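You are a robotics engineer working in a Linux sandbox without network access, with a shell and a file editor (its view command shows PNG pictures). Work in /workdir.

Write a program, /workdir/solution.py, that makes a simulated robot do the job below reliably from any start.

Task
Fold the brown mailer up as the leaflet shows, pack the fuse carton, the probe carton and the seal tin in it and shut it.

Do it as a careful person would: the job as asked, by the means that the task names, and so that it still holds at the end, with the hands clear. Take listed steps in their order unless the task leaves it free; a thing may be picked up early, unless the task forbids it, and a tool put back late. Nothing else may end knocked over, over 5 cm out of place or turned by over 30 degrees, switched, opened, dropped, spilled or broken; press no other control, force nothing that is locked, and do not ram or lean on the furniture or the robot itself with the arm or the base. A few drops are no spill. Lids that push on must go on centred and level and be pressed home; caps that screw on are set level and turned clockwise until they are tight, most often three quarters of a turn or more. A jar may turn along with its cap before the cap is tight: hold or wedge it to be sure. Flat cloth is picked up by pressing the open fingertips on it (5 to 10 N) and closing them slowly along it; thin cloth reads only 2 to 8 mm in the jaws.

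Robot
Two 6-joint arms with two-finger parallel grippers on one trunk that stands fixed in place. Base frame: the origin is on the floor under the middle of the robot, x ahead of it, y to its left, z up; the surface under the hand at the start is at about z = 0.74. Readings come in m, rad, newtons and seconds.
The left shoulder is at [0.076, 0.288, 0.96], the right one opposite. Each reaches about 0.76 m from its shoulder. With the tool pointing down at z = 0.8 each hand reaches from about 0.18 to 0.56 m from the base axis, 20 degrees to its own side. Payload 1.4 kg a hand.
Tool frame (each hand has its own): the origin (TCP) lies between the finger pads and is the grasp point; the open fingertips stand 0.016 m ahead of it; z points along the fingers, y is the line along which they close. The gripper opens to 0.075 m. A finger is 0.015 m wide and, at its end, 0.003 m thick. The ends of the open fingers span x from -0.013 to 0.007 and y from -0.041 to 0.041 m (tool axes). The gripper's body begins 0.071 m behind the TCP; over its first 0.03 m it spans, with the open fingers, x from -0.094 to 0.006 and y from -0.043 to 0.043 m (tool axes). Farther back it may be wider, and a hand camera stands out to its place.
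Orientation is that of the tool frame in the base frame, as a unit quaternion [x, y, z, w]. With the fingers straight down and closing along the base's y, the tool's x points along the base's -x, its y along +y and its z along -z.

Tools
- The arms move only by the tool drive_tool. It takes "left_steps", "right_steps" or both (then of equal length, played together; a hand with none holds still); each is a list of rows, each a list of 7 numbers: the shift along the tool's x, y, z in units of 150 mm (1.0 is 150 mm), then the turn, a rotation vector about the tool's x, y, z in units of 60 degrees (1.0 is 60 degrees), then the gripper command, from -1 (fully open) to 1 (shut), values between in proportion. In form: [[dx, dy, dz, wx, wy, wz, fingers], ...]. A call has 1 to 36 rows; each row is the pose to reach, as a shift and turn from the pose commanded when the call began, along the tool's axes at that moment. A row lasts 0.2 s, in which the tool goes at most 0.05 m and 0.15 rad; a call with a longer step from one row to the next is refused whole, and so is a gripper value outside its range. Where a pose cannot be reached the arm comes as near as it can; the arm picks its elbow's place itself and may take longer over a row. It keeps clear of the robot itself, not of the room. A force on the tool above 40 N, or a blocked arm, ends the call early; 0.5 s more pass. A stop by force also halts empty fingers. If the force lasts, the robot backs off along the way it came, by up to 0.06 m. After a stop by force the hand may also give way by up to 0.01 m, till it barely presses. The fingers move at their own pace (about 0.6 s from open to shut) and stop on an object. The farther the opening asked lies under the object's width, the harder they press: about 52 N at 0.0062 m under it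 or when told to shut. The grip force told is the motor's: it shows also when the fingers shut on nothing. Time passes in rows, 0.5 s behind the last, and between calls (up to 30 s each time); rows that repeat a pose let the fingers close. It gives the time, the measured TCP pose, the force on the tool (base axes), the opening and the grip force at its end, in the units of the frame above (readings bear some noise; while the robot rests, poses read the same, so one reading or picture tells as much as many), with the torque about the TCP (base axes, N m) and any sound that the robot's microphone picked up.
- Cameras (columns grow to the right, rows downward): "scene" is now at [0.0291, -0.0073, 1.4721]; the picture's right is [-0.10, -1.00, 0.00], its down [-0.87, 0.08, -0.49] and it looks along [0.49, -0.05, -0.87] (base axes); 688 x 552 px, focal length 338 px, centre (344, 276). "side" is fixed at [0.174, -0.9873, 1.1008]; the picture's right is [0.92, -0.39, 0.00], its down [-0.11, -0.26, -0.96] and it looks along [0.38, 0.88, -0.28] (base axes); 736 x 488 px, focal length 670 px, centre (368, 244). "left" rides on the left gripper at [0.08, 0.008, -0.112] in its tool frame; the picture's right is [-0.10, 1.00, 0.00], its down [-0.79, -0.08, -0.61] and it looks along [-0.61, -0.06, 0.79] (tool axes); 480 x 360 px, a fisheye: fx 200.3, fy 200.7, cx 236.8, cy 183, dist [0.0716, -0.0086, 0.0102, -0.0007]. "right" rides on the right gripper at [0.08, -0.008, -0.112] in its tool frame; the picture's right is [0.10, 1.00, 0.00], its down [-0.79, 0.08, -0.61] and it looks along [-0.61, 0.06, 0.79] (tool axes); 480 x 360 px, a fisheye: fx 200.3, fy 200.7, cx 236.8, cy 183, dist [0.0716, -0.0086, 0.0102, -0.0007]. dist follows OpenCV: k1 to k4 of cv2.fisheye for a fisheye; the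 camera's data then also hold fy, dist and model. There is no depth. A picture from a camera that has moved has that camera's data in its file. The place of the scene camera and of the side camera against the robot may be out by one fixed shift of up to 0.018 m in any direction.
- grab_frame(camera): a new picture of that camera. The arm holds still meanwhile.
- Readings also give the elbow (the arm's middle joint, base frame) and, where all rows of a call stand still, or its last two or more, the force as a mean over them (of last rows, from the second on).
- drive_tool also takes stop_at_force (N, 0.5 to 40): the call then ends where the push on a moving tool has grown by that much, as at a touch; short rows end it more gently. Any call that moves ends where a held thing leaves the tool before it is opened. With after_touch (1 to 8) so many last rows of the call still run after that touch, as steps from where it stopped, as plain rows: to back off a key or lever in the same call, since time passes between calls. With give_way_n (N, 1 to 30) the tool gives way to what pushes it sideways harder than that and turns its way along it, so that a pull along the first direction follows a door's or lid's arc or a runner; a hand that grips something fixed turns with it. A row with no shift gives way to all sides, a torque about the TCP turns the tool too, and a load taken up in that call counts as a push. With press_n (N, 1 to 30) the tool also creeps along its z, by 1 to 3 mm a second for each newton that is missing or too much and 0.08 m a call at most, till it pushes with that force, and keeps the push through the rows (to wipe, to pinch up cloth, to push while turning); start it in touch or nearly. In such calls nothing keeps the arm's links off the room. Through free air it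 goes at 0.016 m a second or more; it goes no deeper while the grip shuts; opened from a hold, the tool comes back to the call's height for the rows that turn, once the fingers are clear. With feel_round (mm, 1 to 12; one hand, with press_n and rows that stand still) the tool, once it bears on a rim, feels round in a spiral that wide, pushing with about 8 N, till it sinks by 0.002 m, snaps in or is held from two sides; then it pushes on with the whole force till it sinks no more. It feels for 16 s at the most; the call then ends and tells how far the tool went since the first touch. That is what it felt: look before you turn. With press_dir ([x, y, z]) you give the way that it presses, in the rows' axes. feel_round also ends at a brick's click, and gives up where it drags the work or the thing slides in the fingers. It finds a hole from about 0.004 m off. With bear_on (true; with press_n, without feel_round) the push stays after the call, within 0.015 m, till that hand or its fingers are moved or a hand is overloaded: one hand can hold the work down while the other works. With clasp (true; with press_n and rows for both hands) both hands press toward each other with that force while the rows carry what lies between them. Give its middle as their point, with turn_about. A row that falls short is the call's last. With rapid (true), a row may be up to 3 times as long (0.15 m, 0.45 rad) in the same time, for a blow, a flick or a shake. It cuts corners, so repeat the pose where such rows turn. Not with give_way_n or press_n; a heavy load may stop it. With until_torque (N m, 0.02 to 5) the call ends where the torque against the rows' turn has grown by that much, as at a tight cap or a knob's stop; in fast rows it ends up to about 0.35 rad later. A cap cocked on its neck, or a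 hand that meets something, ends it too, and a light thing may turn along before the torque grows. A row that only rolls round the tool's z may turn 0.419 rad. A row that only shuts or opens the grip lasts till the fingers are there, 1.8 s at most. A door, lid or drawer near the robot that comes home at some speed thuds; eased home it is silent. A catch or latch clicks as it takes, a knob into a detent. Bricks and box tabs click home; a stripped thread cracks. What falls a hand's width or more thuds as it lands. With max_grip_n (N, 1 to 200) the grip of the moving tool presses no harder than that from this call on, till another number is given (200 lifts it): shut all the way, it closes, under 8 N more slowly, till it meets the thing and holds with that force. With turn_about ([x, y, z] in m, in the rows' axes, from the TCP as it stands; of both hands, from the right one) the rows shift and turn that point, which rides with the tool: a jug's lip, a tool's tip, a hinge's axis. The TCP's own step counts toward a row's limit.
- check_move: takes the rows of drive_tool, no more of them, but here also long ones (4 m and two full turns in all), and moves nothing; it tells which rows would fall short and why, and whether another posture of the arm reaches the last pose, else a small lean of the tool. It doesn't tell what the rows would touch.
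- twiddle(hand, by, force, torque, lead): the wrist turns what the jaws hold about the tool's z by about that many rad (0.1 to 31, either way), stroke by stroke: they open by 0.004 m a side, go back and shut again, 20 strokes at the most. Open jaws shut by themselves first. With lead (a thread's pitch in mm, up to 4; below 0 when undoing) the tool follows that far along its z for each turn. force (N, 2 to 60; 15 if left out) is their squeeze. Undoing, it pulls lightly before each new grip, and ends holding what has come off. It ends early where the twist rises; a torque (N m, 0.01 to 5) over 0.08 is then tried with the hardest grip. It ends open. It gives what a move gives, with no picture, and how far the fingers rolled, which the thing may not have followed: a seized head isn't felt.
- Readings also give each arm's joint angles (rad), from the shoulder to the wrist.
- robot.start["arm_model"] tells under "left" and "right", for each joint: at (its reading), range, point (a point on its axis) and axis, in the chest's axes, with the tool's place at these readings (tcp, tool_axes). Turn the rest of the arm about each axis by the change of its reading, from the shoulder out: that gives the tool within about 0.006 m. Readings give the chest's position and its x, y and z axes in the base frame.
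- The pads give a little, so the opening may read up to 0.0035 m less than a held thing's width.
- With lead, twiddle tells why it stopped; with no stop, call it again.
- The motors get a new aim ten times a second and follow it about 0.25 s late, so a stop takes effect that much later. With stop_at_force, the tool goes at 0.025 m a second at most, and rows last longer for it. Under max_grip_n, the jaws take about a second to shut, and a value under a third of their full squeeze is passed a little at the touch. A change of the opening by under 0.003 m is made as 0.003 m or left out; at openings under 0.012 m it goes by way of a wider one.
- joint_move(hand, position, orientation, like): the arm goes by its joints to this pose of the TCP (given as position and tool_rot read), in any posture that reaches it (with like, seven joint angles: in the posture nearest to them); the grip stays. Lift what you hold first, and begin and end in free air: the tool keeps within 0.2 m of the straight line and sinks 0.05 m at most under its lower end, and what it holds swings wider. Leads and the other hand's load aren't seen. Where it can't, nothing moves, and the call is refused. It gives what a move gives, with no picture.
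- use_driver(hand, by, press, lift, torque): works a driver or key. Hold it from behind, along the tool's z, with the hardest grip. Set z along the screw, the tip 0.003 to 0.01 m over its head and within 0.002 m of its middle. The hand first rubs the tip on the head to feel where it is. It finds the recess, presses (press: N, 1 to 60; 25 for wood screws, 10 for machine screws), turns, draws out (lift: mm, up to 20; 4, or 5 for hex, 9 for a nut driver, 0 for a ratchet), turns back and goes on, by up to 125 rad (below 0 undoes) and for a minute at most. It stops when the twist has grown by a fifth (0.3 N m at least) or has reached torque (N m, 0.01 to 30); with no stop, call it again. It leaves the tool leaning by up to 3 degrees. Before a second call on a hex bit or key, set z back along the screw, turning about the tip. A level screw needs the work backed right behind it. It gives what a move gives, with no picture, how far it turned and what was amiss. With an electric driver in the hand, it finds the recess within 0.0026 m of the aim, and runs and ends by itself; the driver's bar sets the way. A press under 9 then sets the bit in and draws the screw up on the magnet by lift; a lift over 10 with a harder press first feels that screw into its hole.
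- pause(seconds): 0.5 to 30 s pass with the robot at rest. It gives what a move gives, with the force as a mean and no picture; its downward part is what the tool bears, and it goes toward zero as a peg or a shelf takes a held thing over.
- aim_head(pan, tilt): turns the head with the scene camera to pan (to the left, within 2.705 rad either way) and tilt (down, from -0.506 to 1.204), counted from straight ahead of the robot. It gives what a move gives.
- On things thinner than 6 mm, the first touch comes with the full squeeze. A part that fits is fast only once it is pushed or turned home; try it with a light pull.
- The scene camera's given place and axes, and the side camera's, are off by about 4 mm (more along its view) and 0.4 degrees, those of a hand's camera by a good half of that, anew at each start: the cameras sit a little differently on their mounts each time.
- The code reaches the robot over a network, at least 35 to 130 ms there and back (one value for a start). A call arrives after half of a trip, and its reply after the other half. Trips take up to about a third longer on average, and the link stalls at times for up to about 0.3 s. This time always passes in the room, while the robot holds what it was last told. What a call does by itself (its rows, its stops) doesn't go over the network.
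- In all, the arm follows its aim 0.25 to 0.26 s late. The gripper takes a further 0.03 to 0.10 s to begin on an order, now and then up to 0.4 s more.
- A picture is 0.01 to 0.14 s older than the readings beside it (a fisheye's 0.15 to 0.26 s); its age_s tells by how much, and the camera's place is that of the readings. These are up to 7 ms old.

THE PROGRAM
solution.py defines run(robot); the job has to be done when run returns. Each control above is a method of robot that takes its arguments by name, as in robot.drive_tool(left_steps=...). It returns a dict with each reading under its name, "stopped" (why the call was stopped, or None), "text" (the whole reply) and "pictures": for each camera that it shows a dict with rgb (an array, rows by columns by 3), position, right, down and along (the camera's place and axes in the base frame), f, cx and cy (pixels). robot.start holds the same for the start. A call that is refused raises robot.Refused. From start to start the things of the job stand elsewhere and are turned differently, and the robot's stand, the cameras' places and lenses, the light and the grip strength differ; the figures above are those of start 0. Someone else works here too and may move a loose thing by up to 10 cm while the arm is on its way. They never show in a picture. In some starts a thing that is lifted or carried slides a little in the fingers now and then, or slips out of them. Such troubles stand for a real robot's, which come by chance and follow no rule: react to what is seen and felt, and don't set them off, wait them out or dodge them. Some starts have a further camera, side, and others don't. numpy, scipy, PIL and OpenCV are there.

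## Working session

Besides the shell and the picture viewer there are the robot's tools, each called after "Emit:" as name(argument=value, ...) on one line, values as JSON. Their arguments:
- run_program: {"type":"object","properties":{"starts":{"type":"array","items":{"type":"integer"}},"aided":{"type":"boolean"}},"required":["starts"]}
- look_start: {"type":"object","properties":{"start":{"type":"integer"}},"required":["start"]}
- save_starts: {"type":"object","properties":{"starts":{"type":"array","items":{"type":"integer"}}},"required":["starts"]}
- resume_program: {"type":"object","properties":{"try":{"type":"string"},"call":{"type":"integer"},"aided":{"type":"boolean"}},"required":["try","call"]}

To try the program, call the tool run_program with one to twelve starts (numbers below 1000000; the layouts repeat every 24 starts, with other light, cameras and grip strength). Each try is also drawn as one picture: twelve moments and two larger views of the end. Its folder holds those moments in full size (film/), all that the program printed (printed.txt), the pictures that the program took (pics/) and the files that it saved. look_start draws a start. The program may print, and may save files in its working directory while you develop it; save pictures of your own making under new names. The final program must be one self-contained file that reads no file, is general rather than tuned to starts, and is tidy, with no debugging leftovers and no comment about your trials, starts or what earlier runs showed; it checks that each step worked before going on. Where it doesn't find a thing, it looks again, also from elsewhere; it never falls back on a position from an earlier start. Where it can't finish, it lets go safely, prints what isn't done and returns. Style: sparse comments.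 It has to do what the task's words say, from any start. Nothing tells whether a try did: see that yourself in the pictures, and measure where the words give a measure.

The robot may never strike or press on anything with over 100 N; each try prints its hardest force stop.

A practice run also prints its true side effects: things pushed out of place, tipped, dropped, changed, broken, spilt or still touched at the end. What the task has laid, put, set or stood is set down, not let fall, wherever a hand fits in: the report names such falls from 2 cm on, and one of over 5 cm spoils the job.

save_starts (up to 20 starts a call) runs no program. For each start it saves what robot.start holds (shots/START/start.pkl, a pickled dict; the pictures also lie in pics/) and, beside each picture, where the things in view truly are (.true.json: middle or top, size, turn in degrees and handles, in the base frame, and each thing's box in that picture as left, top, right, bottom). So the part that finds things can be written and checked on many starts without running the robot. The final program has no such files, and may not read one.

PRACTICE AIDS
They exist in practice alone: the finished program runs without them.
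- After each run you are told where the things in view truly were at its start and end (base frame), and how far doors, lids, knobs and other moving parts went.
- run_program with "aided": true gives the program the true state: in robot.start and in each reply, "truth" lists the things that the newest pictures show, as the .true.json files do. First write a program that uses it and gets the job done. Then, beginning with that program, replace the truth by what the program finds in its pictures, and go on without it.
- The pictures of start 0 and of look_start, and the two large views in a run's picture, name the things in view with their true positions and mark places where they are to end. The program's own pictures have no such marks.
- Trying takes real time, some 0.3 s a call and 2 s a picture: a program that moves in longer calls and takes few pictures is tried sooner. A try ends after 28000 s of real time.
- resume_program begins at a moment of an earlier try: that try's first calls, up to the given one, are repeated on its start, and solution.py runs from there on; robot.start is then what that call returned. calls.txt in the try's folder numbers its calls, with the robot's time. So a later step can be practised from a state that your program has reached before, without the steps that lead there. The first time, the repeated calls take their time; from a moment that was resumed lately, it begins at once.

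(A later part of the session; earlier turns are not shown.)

View /workdir/pics/scenes0.png

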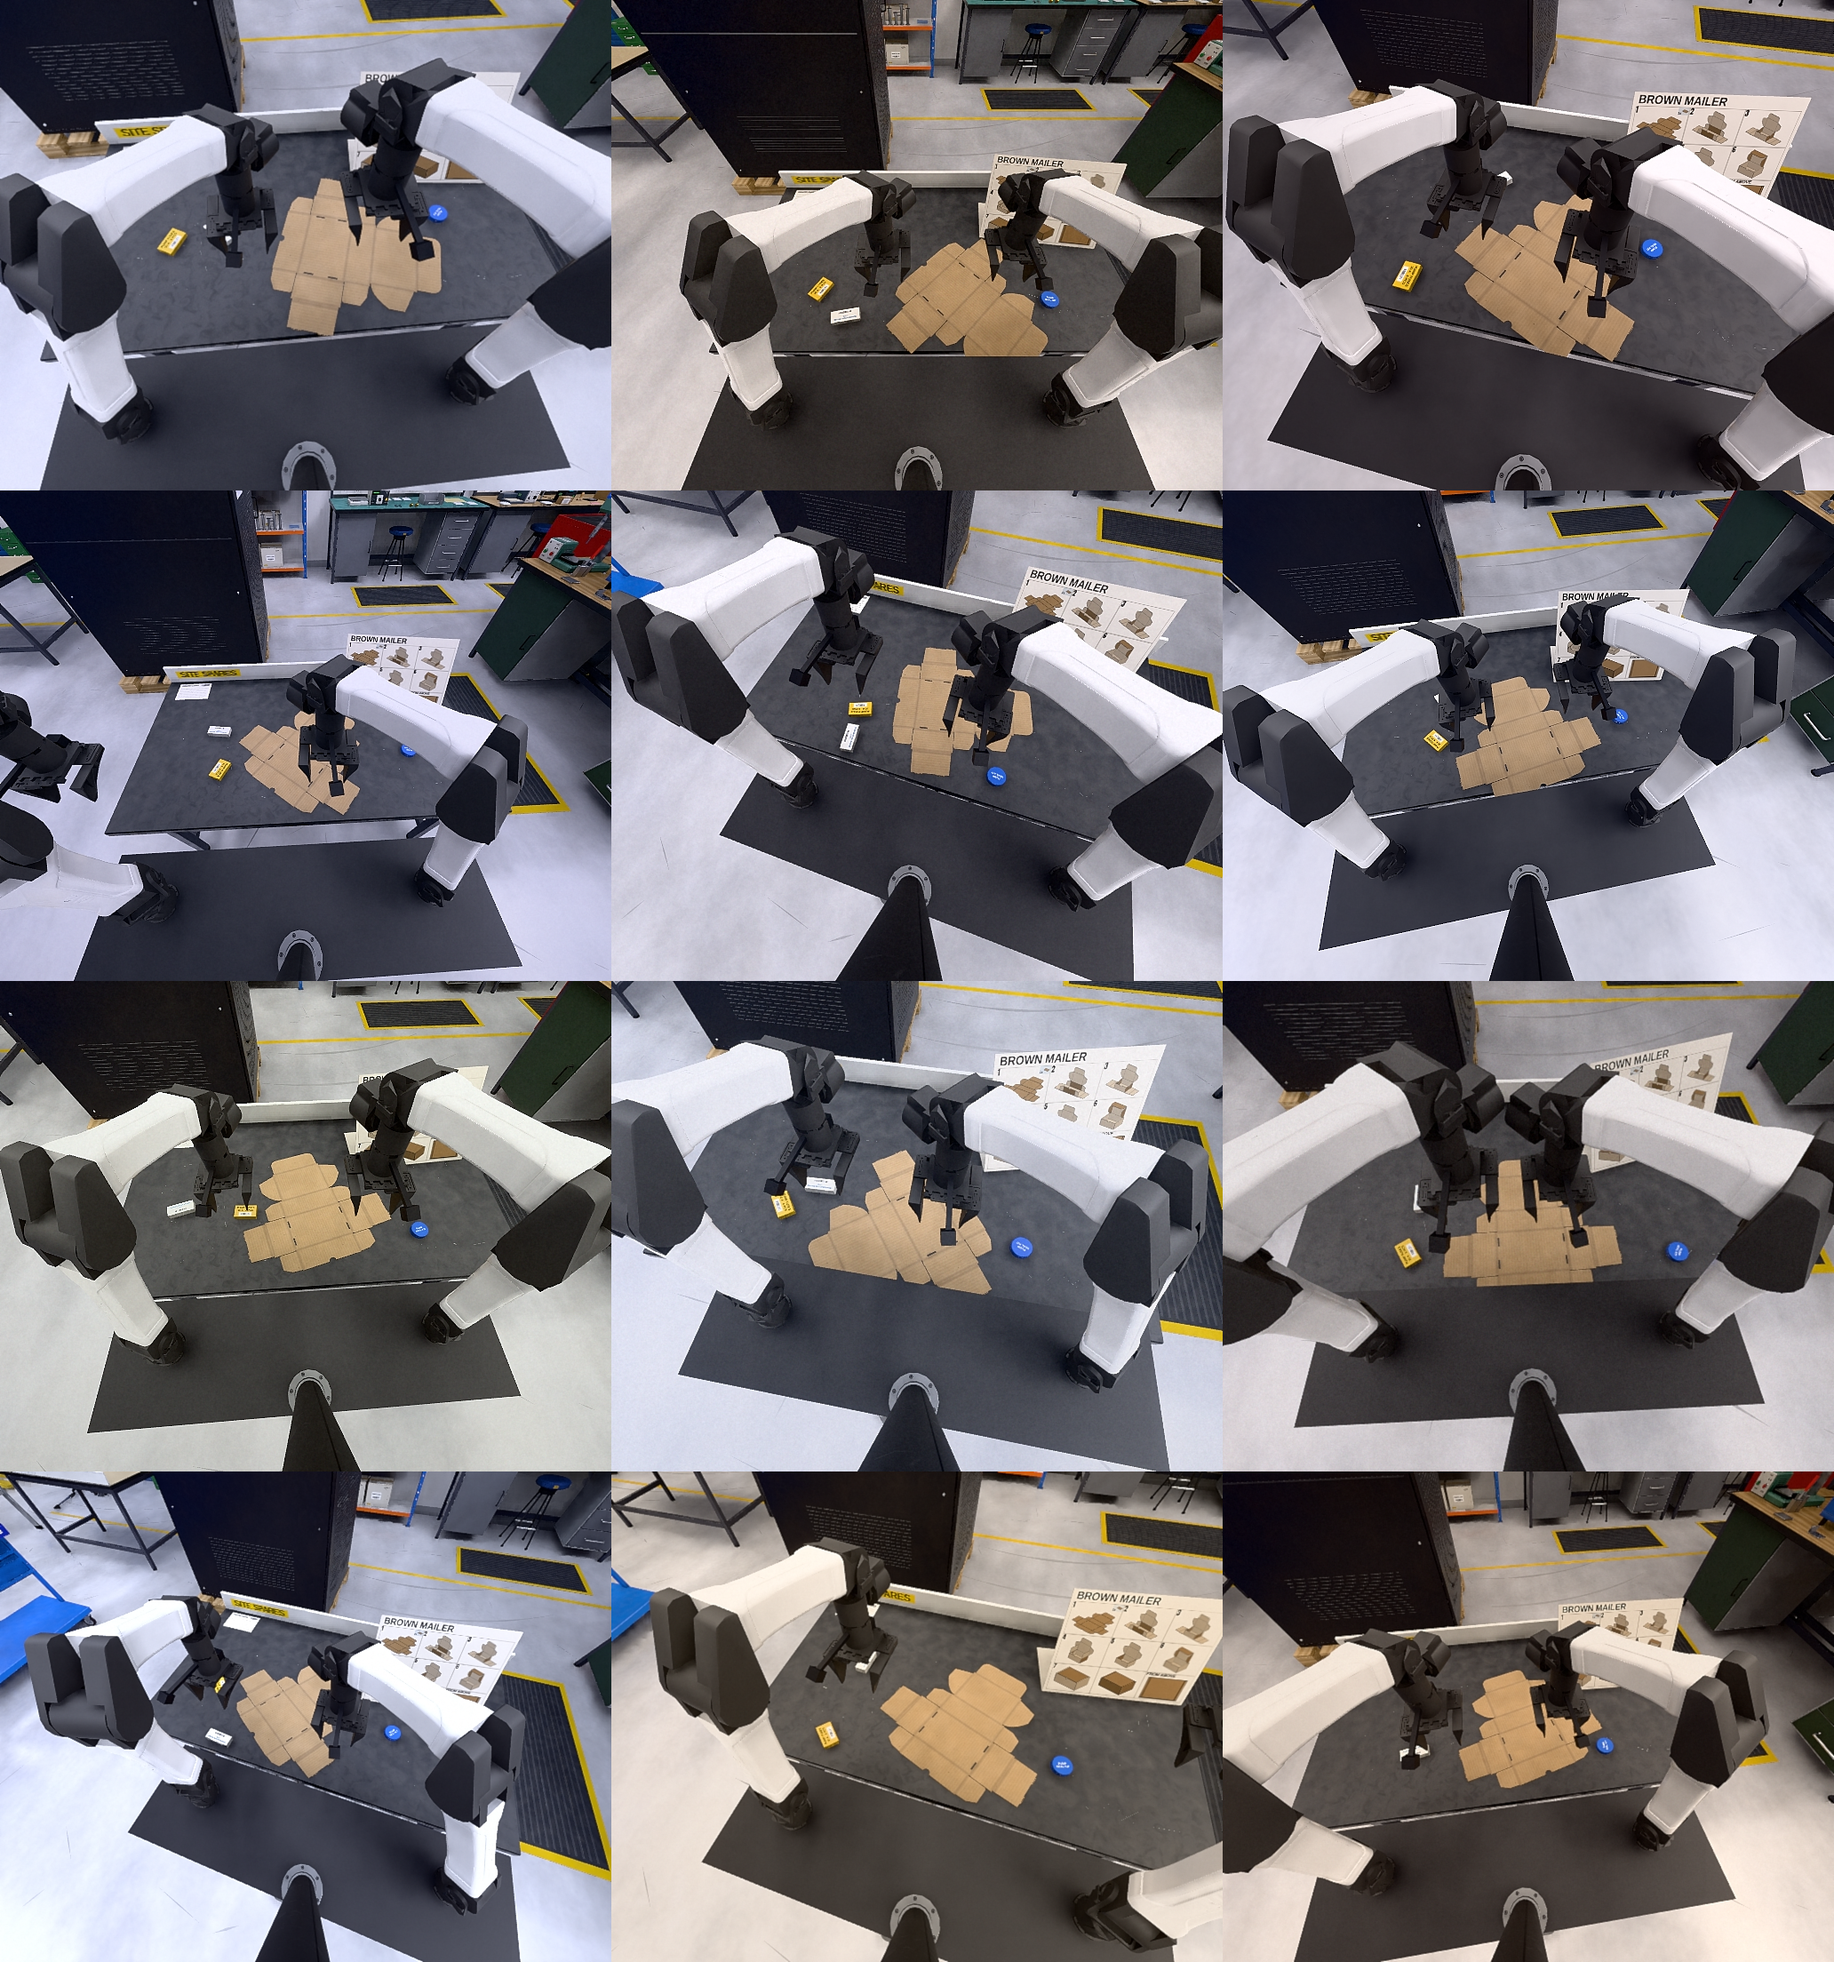

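View /workdir/pics/scenes1.png

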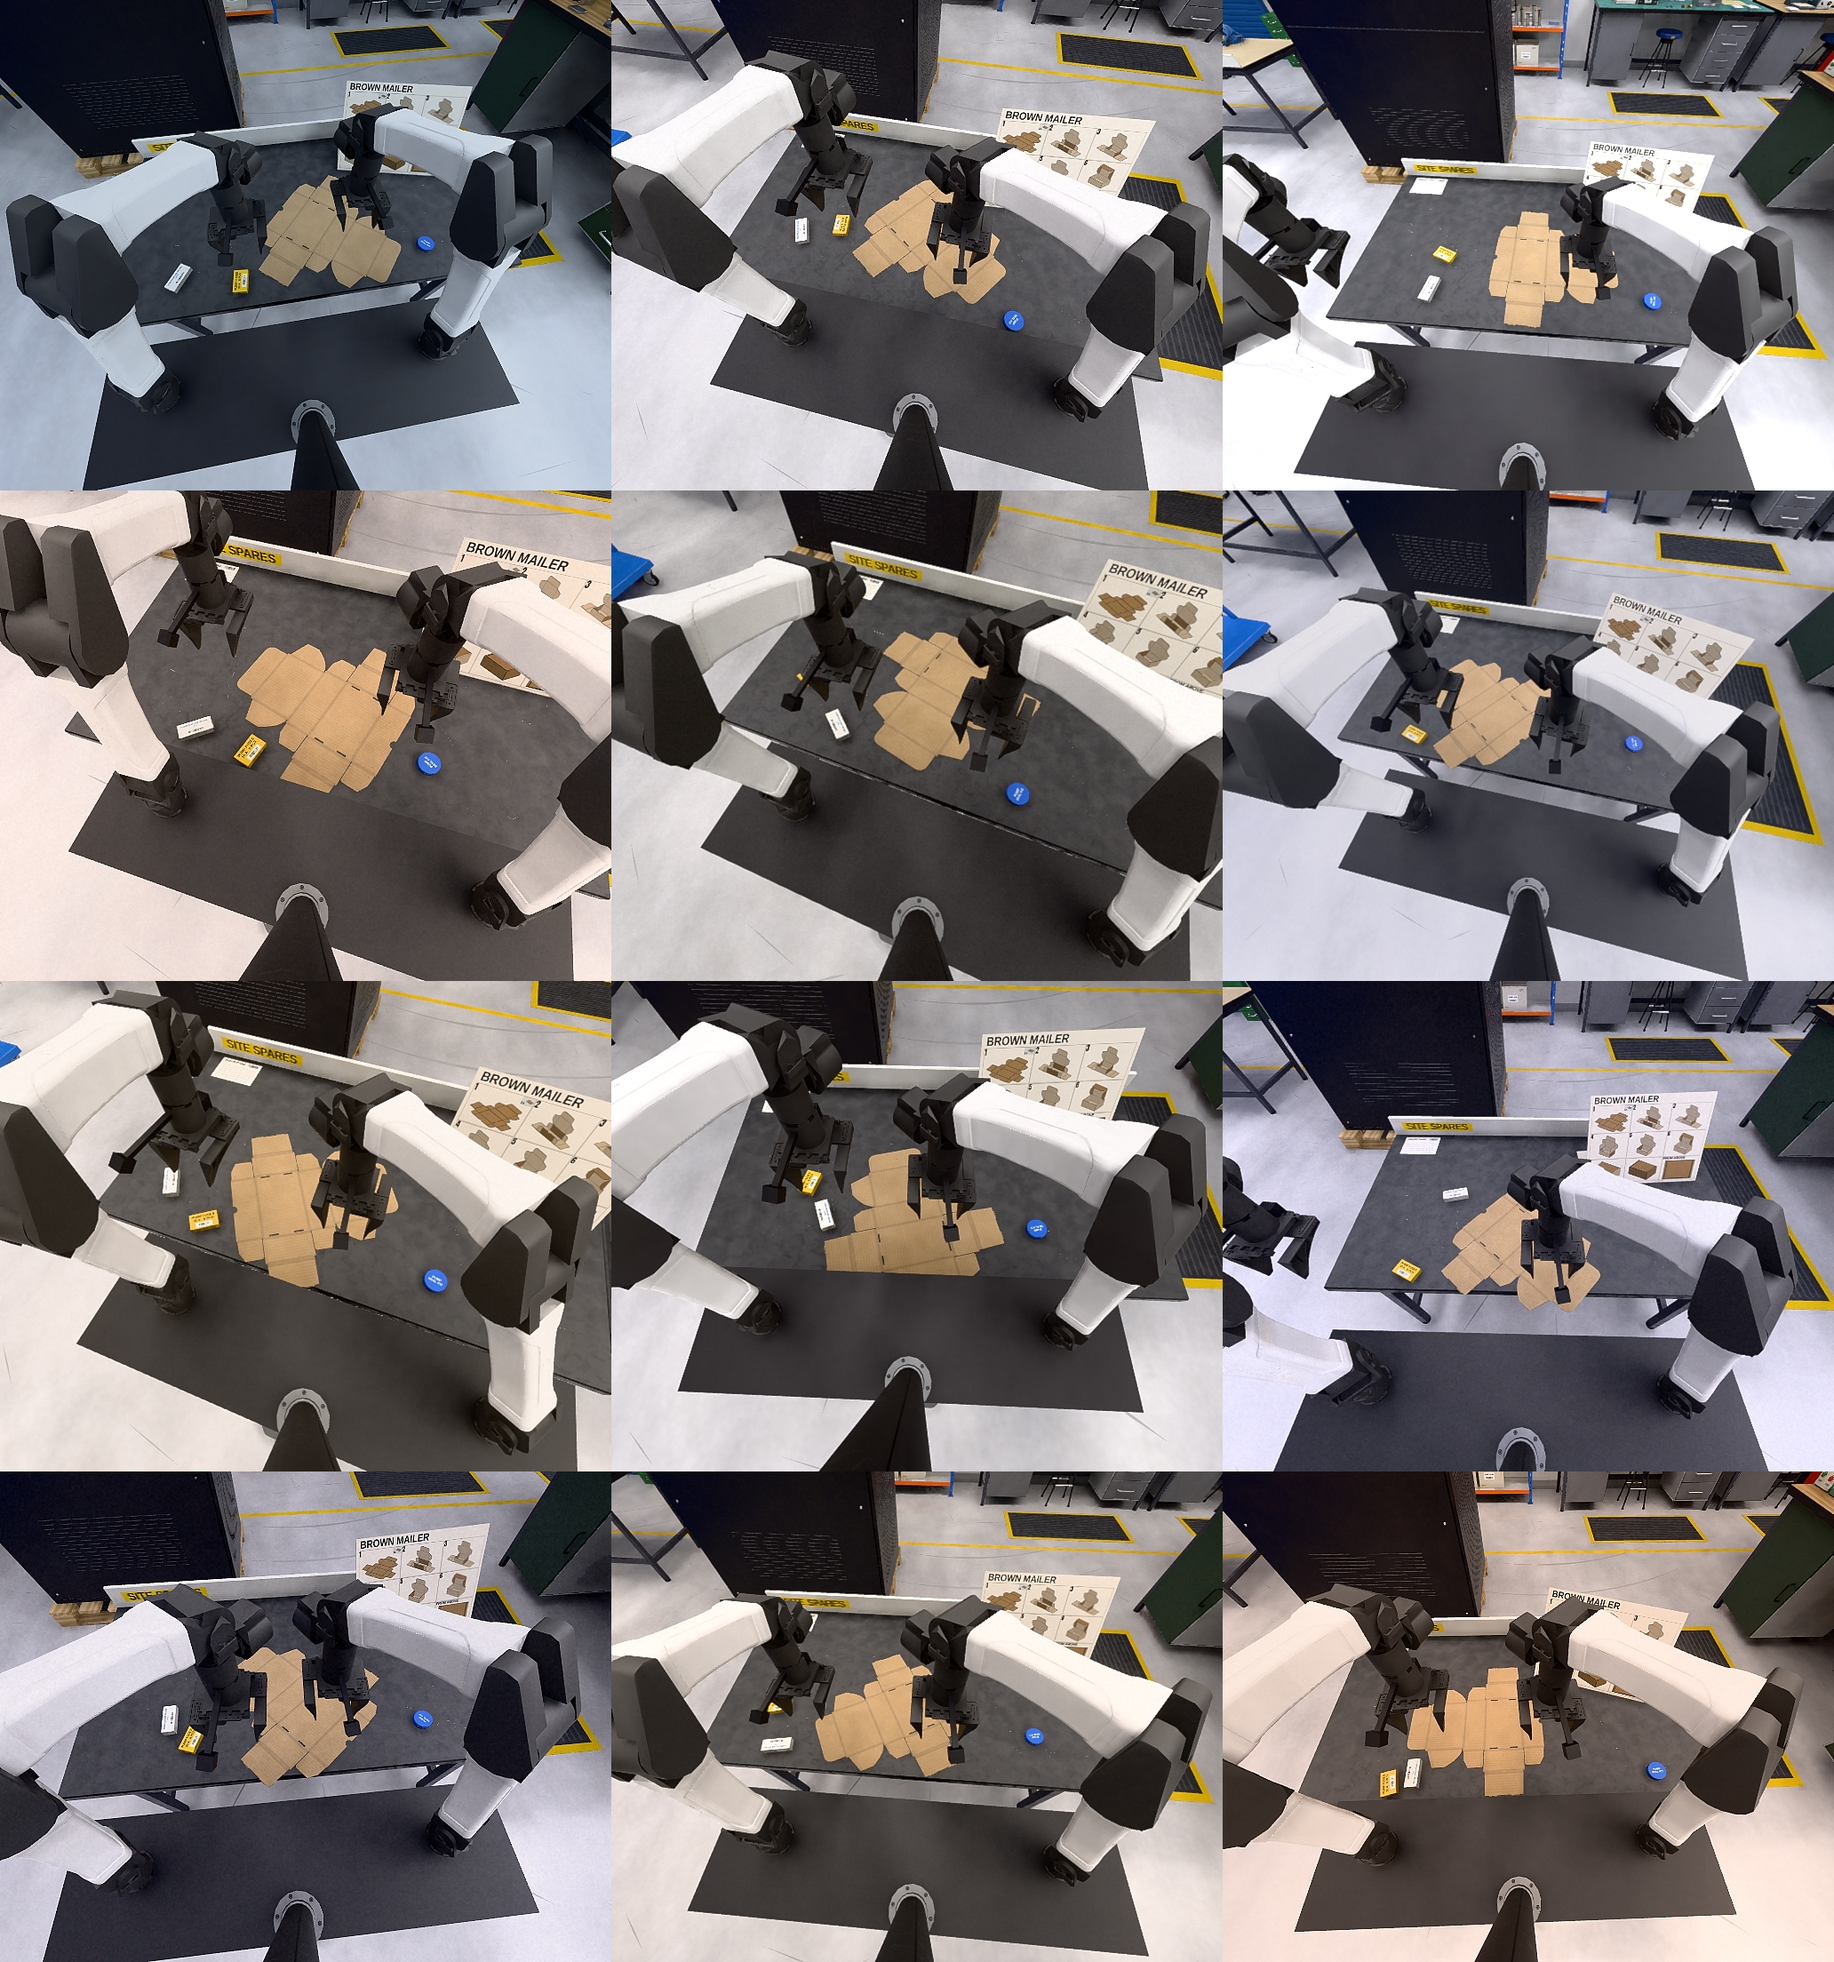

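```bash
cd /workdir; python3 -c "
from PIL import Image
W=Image.new('RGB',(736*2,488*3))
for i,s in enumerate([1,3,5,8,10,14]):
    W.paste(Image.open(f'/workdir/shots/{s}/pics/000_side.png').resize((736,488)),((i%2)*736,(i//2)*488))
W.save(f'/workdir/pics/sides.png')
"
```

```text
(no output)
```

View /workdir/pics/sides.png

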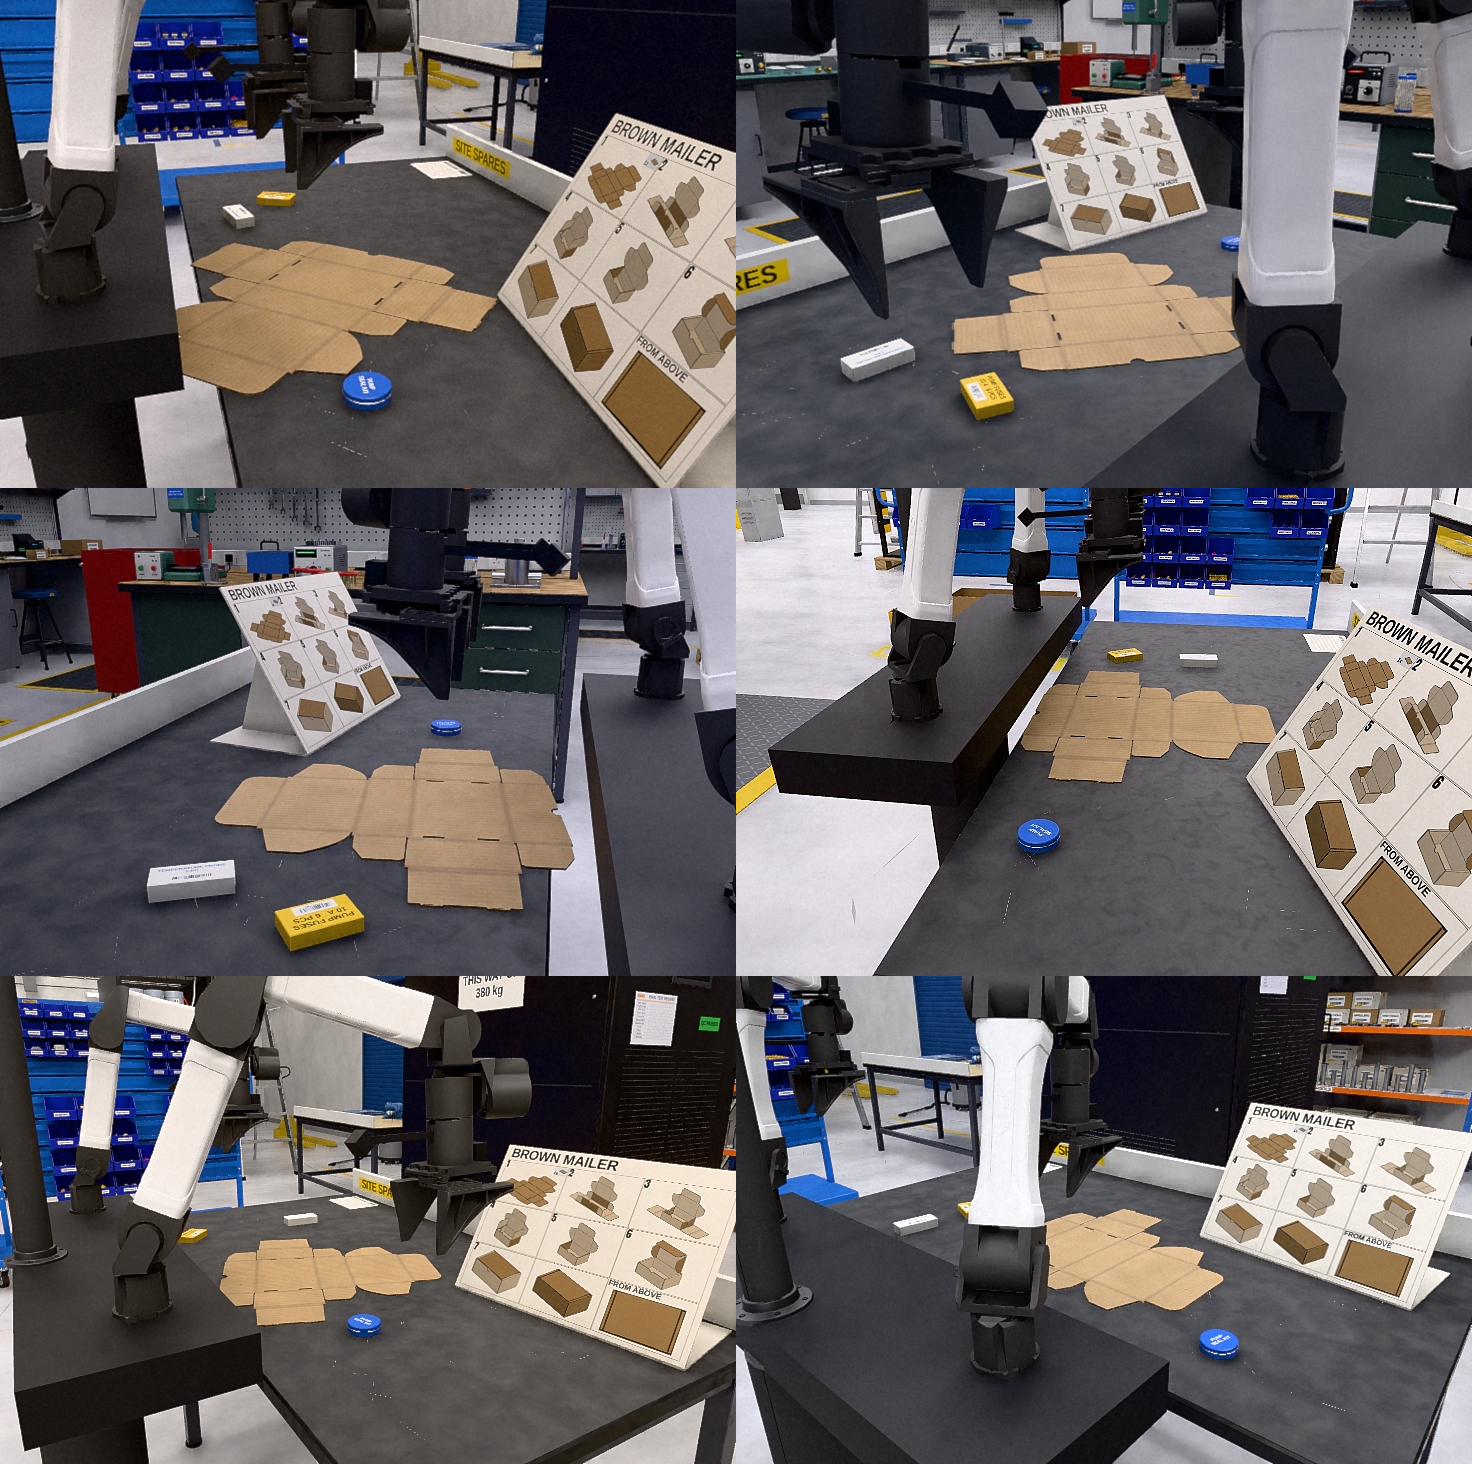

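```bash
cd /workdir; python3 -c "
from PIL import Image
W=Image.new('RGB',(1800,1400))
W.paste(Image.open('shots/10/pics/000_side.png').crop((450,160,736,400)).resize((858,720),Image.LANCZOS),(0,0))
W.paste(Image.open('shots/1/pics/000_side.png').crop((490,110,736,488)).resize((738,1134),Image.LANCZOS),(900,0))
W.paste(Image.open('shots/14/pics/000_side.png').crop((470,120,736,340)).resize((798,660),Image.LANCZOS),(0,730))
W.save('pics/leaf.png')
"
```

```text
(no output)
```

View /workdir/pics/leaf.png

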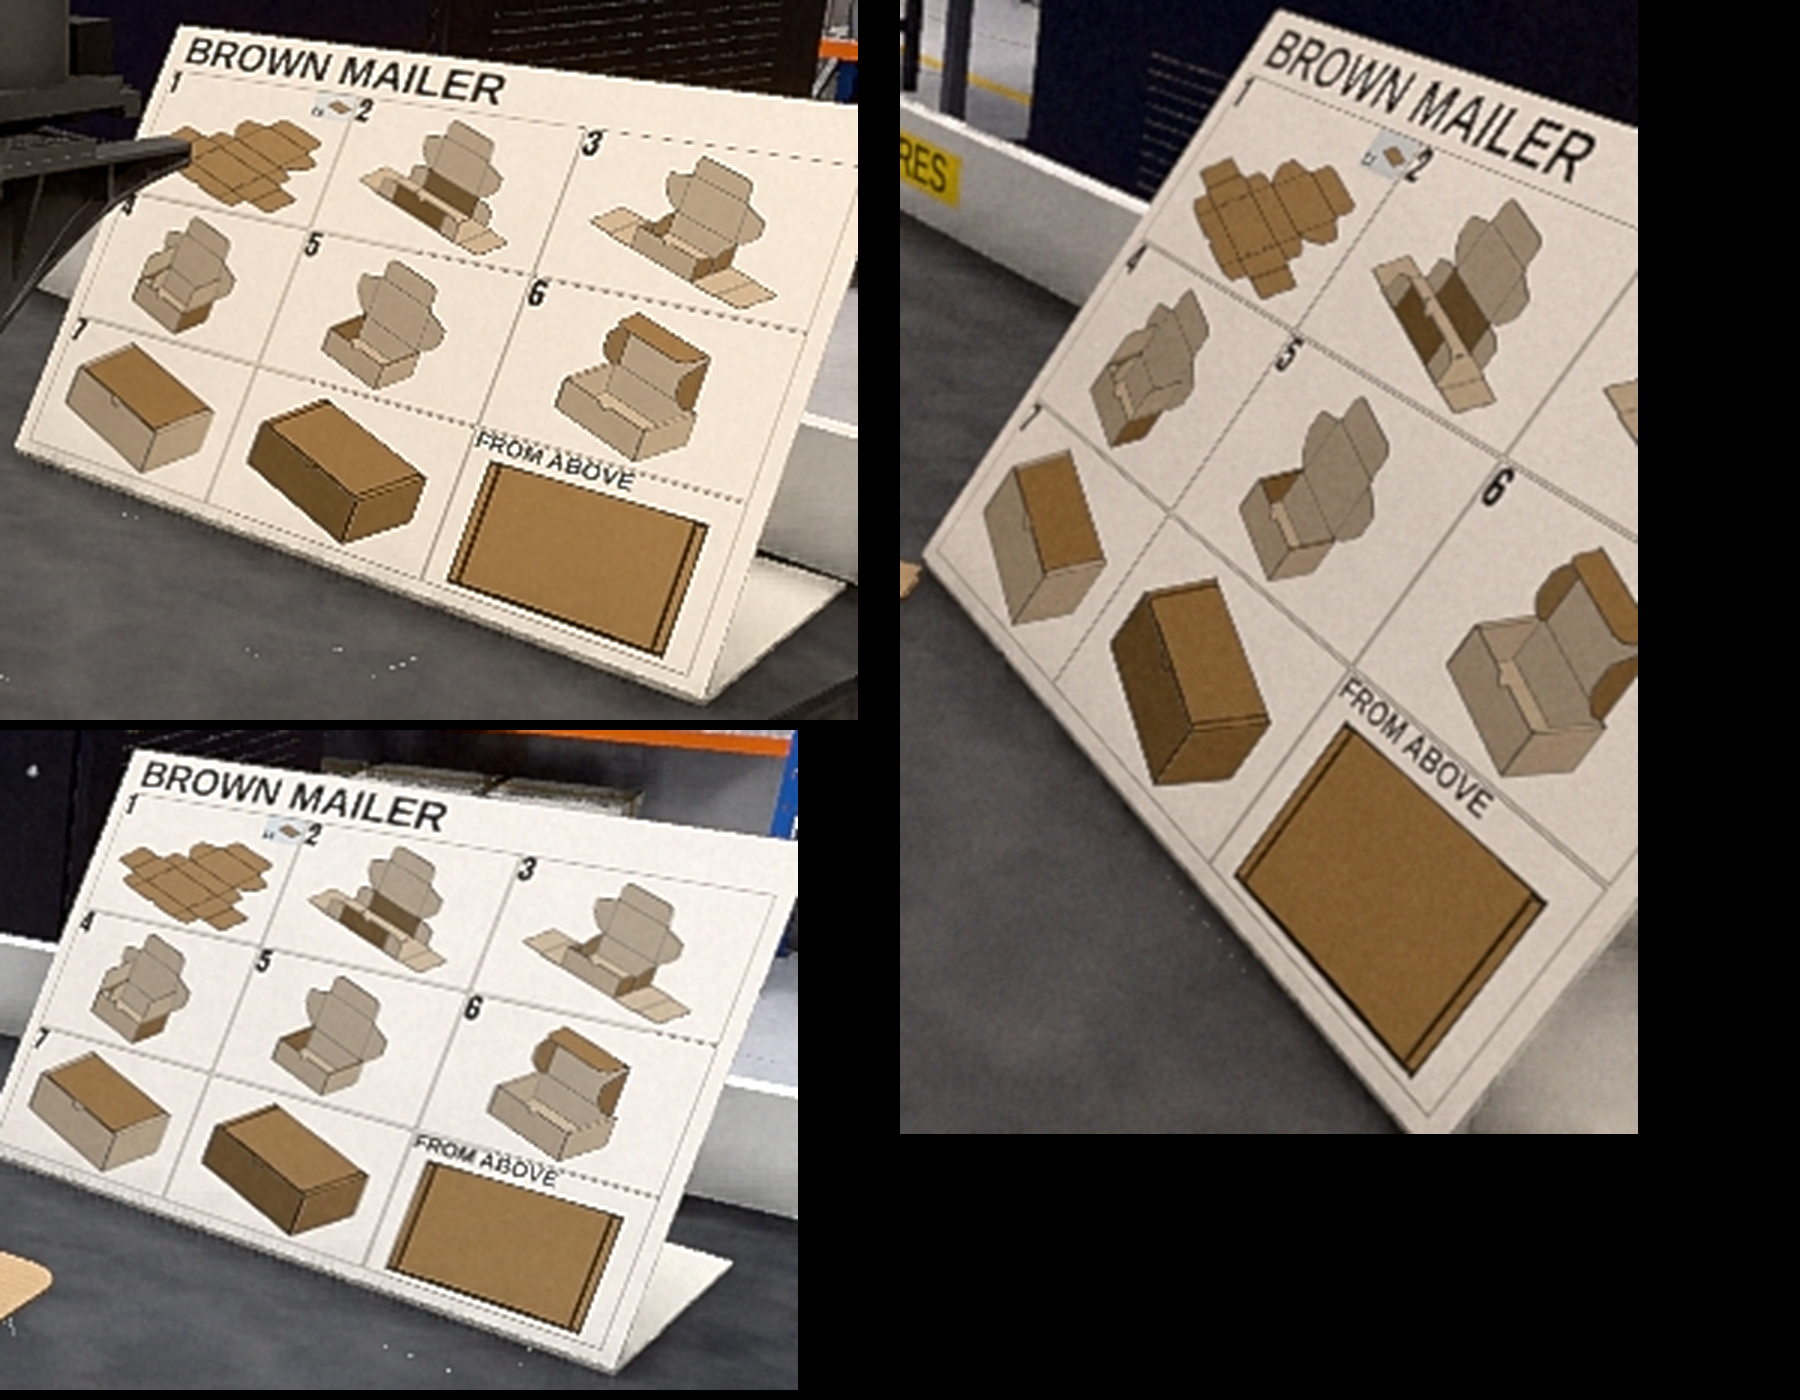

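```bash
cd /workdir; mkdir -p dev; cat > dev/geo.py <<'E'
import json,glob,pickle,numpy as np,cv2
acc={}
def truth(s):
    T={}
    for f in glob.glob(f'/workdir/shots/{s}/pics/*.true.json'):
        for t in json.load(open(f))['things']: T[t['name']]=t
    return T
def pose(T):
    c=np.array(T['brown mailer']['centre'][:2]); 
    d=np.array(T['brown mailer tuck flap']['pivot'][:2])-np.array(T['brown mailer front wall']['pivot'][:2])
    a=np.arctan2(d[1],d[0])-np.pi/2
    return c,a
if __name__=='__main__':
  for s in range(24):
    T=truth(s); c,a=pose(T)
    R=np.array([[np.cos(a),np.sin(a)],[-np.sin(a),np.cos(a)]])
    for n,t in T.items():
        if 'pivot' in t:
            acc.setdefault(n,[]).append(np.r_[R@(np.array(t['pivot'][:2])-c),R@(np.array(t['centre'][:2])-c),R@np.array(t['axis'][:2]),R@(np.array(t.get('handles',[t['centre']])[0][:2])-c),t['pivot'][2]])
  np.set_printoptions(precision=4,suppress=True,linewidth=200)
  for n in sorted(acc): print(n[13:].ljust(20),len(acc[n]),np.mean(acc[n],0))
  # mean rectified view
  S=2000;ims=[]
  for s in range(24):
    T=truth(s); c,a=pose(T); p=pickle.load(open(f'/workdir/shots/{s}/start.pkl','rb'))['pictures']['scene']
    xs,ys=np.meshgrid(np.arange(-.27,.27,1/S),np.arange(.35,-.17,-1/S))
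    P=np.stack([c[0]+xs*np.cos(a)-ys*np.sin(a),c[1]+xs*np.sin(a)+ys*np.cos(a),0*xs+.743],-1)-p['position']
    z=P@p['along']; u=p['cx']+p['f']*(P@p['right'])/z; v=p['cy']+p['f']*(P@p['down'])/z
    ims.append(cv2.remap(p['rgb'],u.astype('f4')-.5,v.astype('f4')-.5,cv2.INTER_CUBIC))
  cv2.imwrite('/workdir/pics/rect.png',np.hstack([ims[10],ims[15]])[...,::-1])
E
python3 dev/geo.py
```

```text
Traceback (most recent call last):
  File "/workdir/dev/geo.py", line 15, in <module>
    T=truth(s); c,a=pose(T)
                    ~~~~^^^
  File "/workdir/dev/geo.py", line 10, in pose
    d=np.array(T['brown mailer tuck flap']['pivot'][:2])-np.array(T['brown mailer front wall']['pivot'][:2])
                                                                  ~^^^^^^^^^^^^^^^^^^^^^^^^^^^
KeyError: 'brown mailer front wall'
```

View /workdir/pics/rect.png

```text
The path /workdir/pics/rect.png does not exist. Please provide a valid path.
```

```bash
cd /workdir; python3 - <<'E'
import re
s=open('dev/geo.py').read()
s=s.replace("""    d=np.array(T['brown mailer tuck flap']['pivot'][:2])-np.array(T['brown mailer front wall']['pivot'][:2])
    a=np.arctan2(d[1],d[0])-np.pi/2
    return c,a""","""    a=np.radians(T['brown mailer']['yaw']); num=den=0
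    for n,t in T.items():
        if 'pivot' in t and 'ear' not in n and 'wing' not in n:
            d=np.array(t['pivot'][:2])-c; e=np.arctan2(d[1],d[0])-a; e=(e+np.pi/4)%(np.pi/2)-np.pi/4
            num+=e*d@d; den+=d@d
    return c,a+num/den""")
open('dev/geo.py','w').write(s)
E
python3 dev/geo.py
```

```text
back wall            20 [-0.      0.0615 -0.      0.0957  1.0004 -0.0009 -0.      0.0957  0.741 ]
front wall           18 [-0.     -0.0615 -0.0001 -0.0953 -1.0011 -0.     -0.0001 -0.0953  0.741 ]
left back ear        17 [-0.095   0.0961 -0.1227  0.0941  0.0009  1.0003 -0.1445  0.0902  0.741 ]
left front ear       18 [-0.095  -0.0964 -0.1226 -0.0943 -0.0001  1.001  -0.1445 -0.0903  0.741 ]
left inner wall      14 [-0.1732  0.     -0.2067  0.      0.0003  1.0006 -0.2326  0.0001  0.741 ]
left lid wing        11 [-0.087   0.1879 -0.1124  0.1899  0.0016  1.     -0.1379  0.2024  0.741 ]
left outer wall      17 [-0.0985 -0.0001 -0.1326  0.0002  0.0009  1.0006 -0.1326  0.0002  0.741 ]
left wall top        15 [-0.1665  0.     -0.1699  0.0001  0.0005  1.0007 -0.1699  0.0001  0.741 ]
lid                  14 [-0.0001  0.1294 -0.      0.1895  1.0002 -0.0007 -0.      0.1895  0.741 ]
right back ear       19 [ 0.095   0.0963  0.1226  0.0942 -0.0015 -1.0007  0.1444  0.0903  0.741 ]
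right front ear      19 [ 0.0949 -0.0962  0.1224 -0.0941 -0.0003 -1.001   0.1444 -0.0903  0.741 ]
right inner wall     16 [ 0.1731  0.0001  0.2066  0.0001 -0.0007 -1.0009  0.2323  0.0001  0.741 ]
right lid wing       14 [ 0.087   0.1879  0.1126  0.19   -0.0011 -1.0003  0.138   0.2024  0.741 ]
right outer wall     20 [ 0.0983  0.      0.1324 -0.     -0.0009 -1.0008  0.1324 -0.      0.741 ]
right wall top       19 [ 0.1662 -0.      0.1698  0.     -0.0009 -1.001   0.1698  0.      0.741 ]
tuck flap            13 [ 0.0001  0.2491  0.0001  0.2797  1.0001 -0.0007  0.0002  0.3022  0.741 ]
```

View /workdir/pics/rect.png

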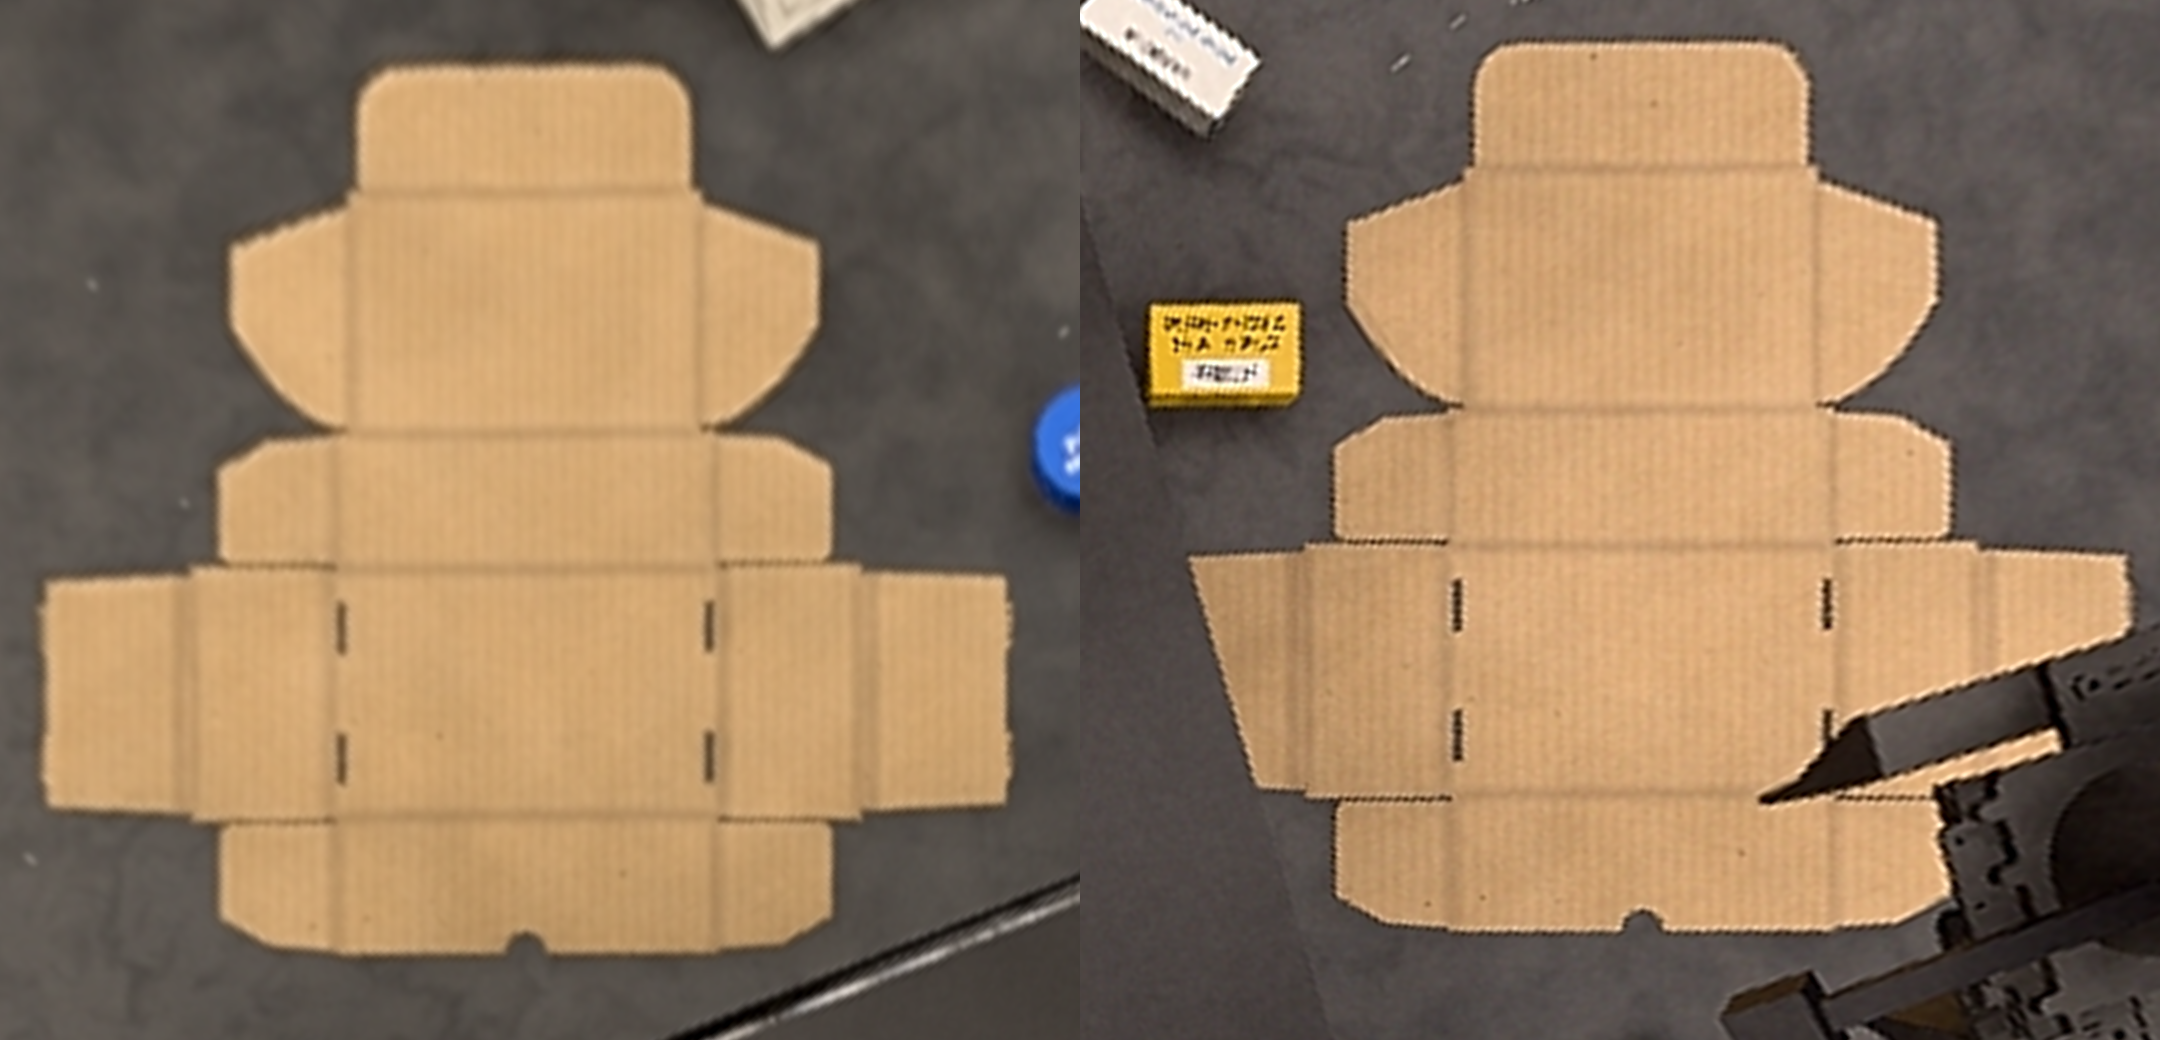

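```bash
cd /workdir
cat > dev/kin.py <<'E'
import numpy as np, pickle
from scipy.spatial.transform import Rotation as Rot
np.set_printoptions(precision=3,suppress=True,linewidth=200)
s=pickle.load(open('/workdir/shots/0/start.pkl','rb'))
for side in ('left','right'):
    m=s['arm_model'][side]
    at=np.array(m['at']);P=np.array(m['point']);A=np.array(m['axis'])
    tcp=np.array(m['tcp']);Rt=np.array(m['tool_axes']).T
    goal=np.array([0,0,0,np.pi/2,np.pi/2,np.pi/2,0])
    R=np.eye(3);t=np.zeros(3)
    for i in [0,1,3,4,5,6]:
        a=R@A[i];p=R@P[i]+t
        print(side,i,p*1000,a)
        Q=Rot.from_rotvec(a/np.linalg.norm(a)*(goal[i]-at[i])).as_matrix()
        R=Q@R;t=Q@(t-p)+p
    print((R@tcp+t)*1000,R@Rt)
E
python3 dev/kin.py
cat > dev/table.py <<'E'
import sys;sys.path.insert(0,'/workdir/dev')
from geo import *
ims=[]
for s in range(24):
    p=pickle.load(open(f'/workdir/shots/{s}/start.pkl','rb'))['pictures']['scene']
    S=300
    ys,xs=np.meshgrid(np.arange(.75,-.75,-1/S),np.arange(1.05,0,-1/S))
    P=np.stack([xs,ys,0*xs+.74],-1)-p['position']
    z=P@p['along']; u=p['cx']+p['f']*(P@p['right'])/z; v=p['cy']+p['f']*(P@p['down'])/z
    im=cv2.remap(p['rgb'],u.astype('f4')-.5,v.astype('f4')-.5,cv2.INTER_AREA)
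    im=(255*(im/255)**.7).astype('u1')
    for x in (.2,.4,.6,.8): cv2.line(im,(0,int((1.05-x)*S)),(450,int((1.05-x)*S)),(255,0,0),1)
    for y in (-.3,0,.3): cv2.line(im,(int((.75-y)*S),0),(int((.75-y)*S),400),(255,0,0),1)
    cv2.putText(im,str(s),(5,25),0,.8,(0,255,0),2)
    ims.append(im)
cv2.imwrite('/workdir/pics/tables.png',np.vstack([np.hstack(ims[i*4:i*4+4]) for i in range(6)])[...,::-1])
E
python3 dev/table.py
```

```text
left 0 [ 60.  300.  -40.9] [ 0.  0. -1.]
left 1 [ 80.006 300.022   0.   ] [0. 1. 0.]
left 3 [ 80.002 300.034 263.985] [0. 1. 0.]
left 4 [324.969 300.007 324.015] [0. 1. 0.]
left 5 [364.502 300.016 249.976] [ 1. -0. -0.]
left 6 [325.03  299.984 214.714] [0. 0. 1.]
[280.961 300.036  83.704] [[-1.  0. -0.]
 [ 0.  1. -0.]
 [ 0. -0. -1.]]
right 0 [  60.  -300.   -40.9] [0. 0. 1.]
right 1 [  79.991 -299.949    0.   ] [0. 1. 0.]
right 3 [  79.995 -299.996  263.978] [ 0.  1. -0.]
right 4 [ 324.98  -300.015  323.991] [ 0.  1. -0.]
right 5 [ 364.525 -300.     250.001] [-1.  0.  0.]
right 6 [ 325.    -300.057  214.69 ] [-0.  0. -1.]
[ 280.954 -299.977   83.705] [[-1.  0. -0.]
 [ 0.  1.  0.]
 [ 0.  0. -1.]]
```

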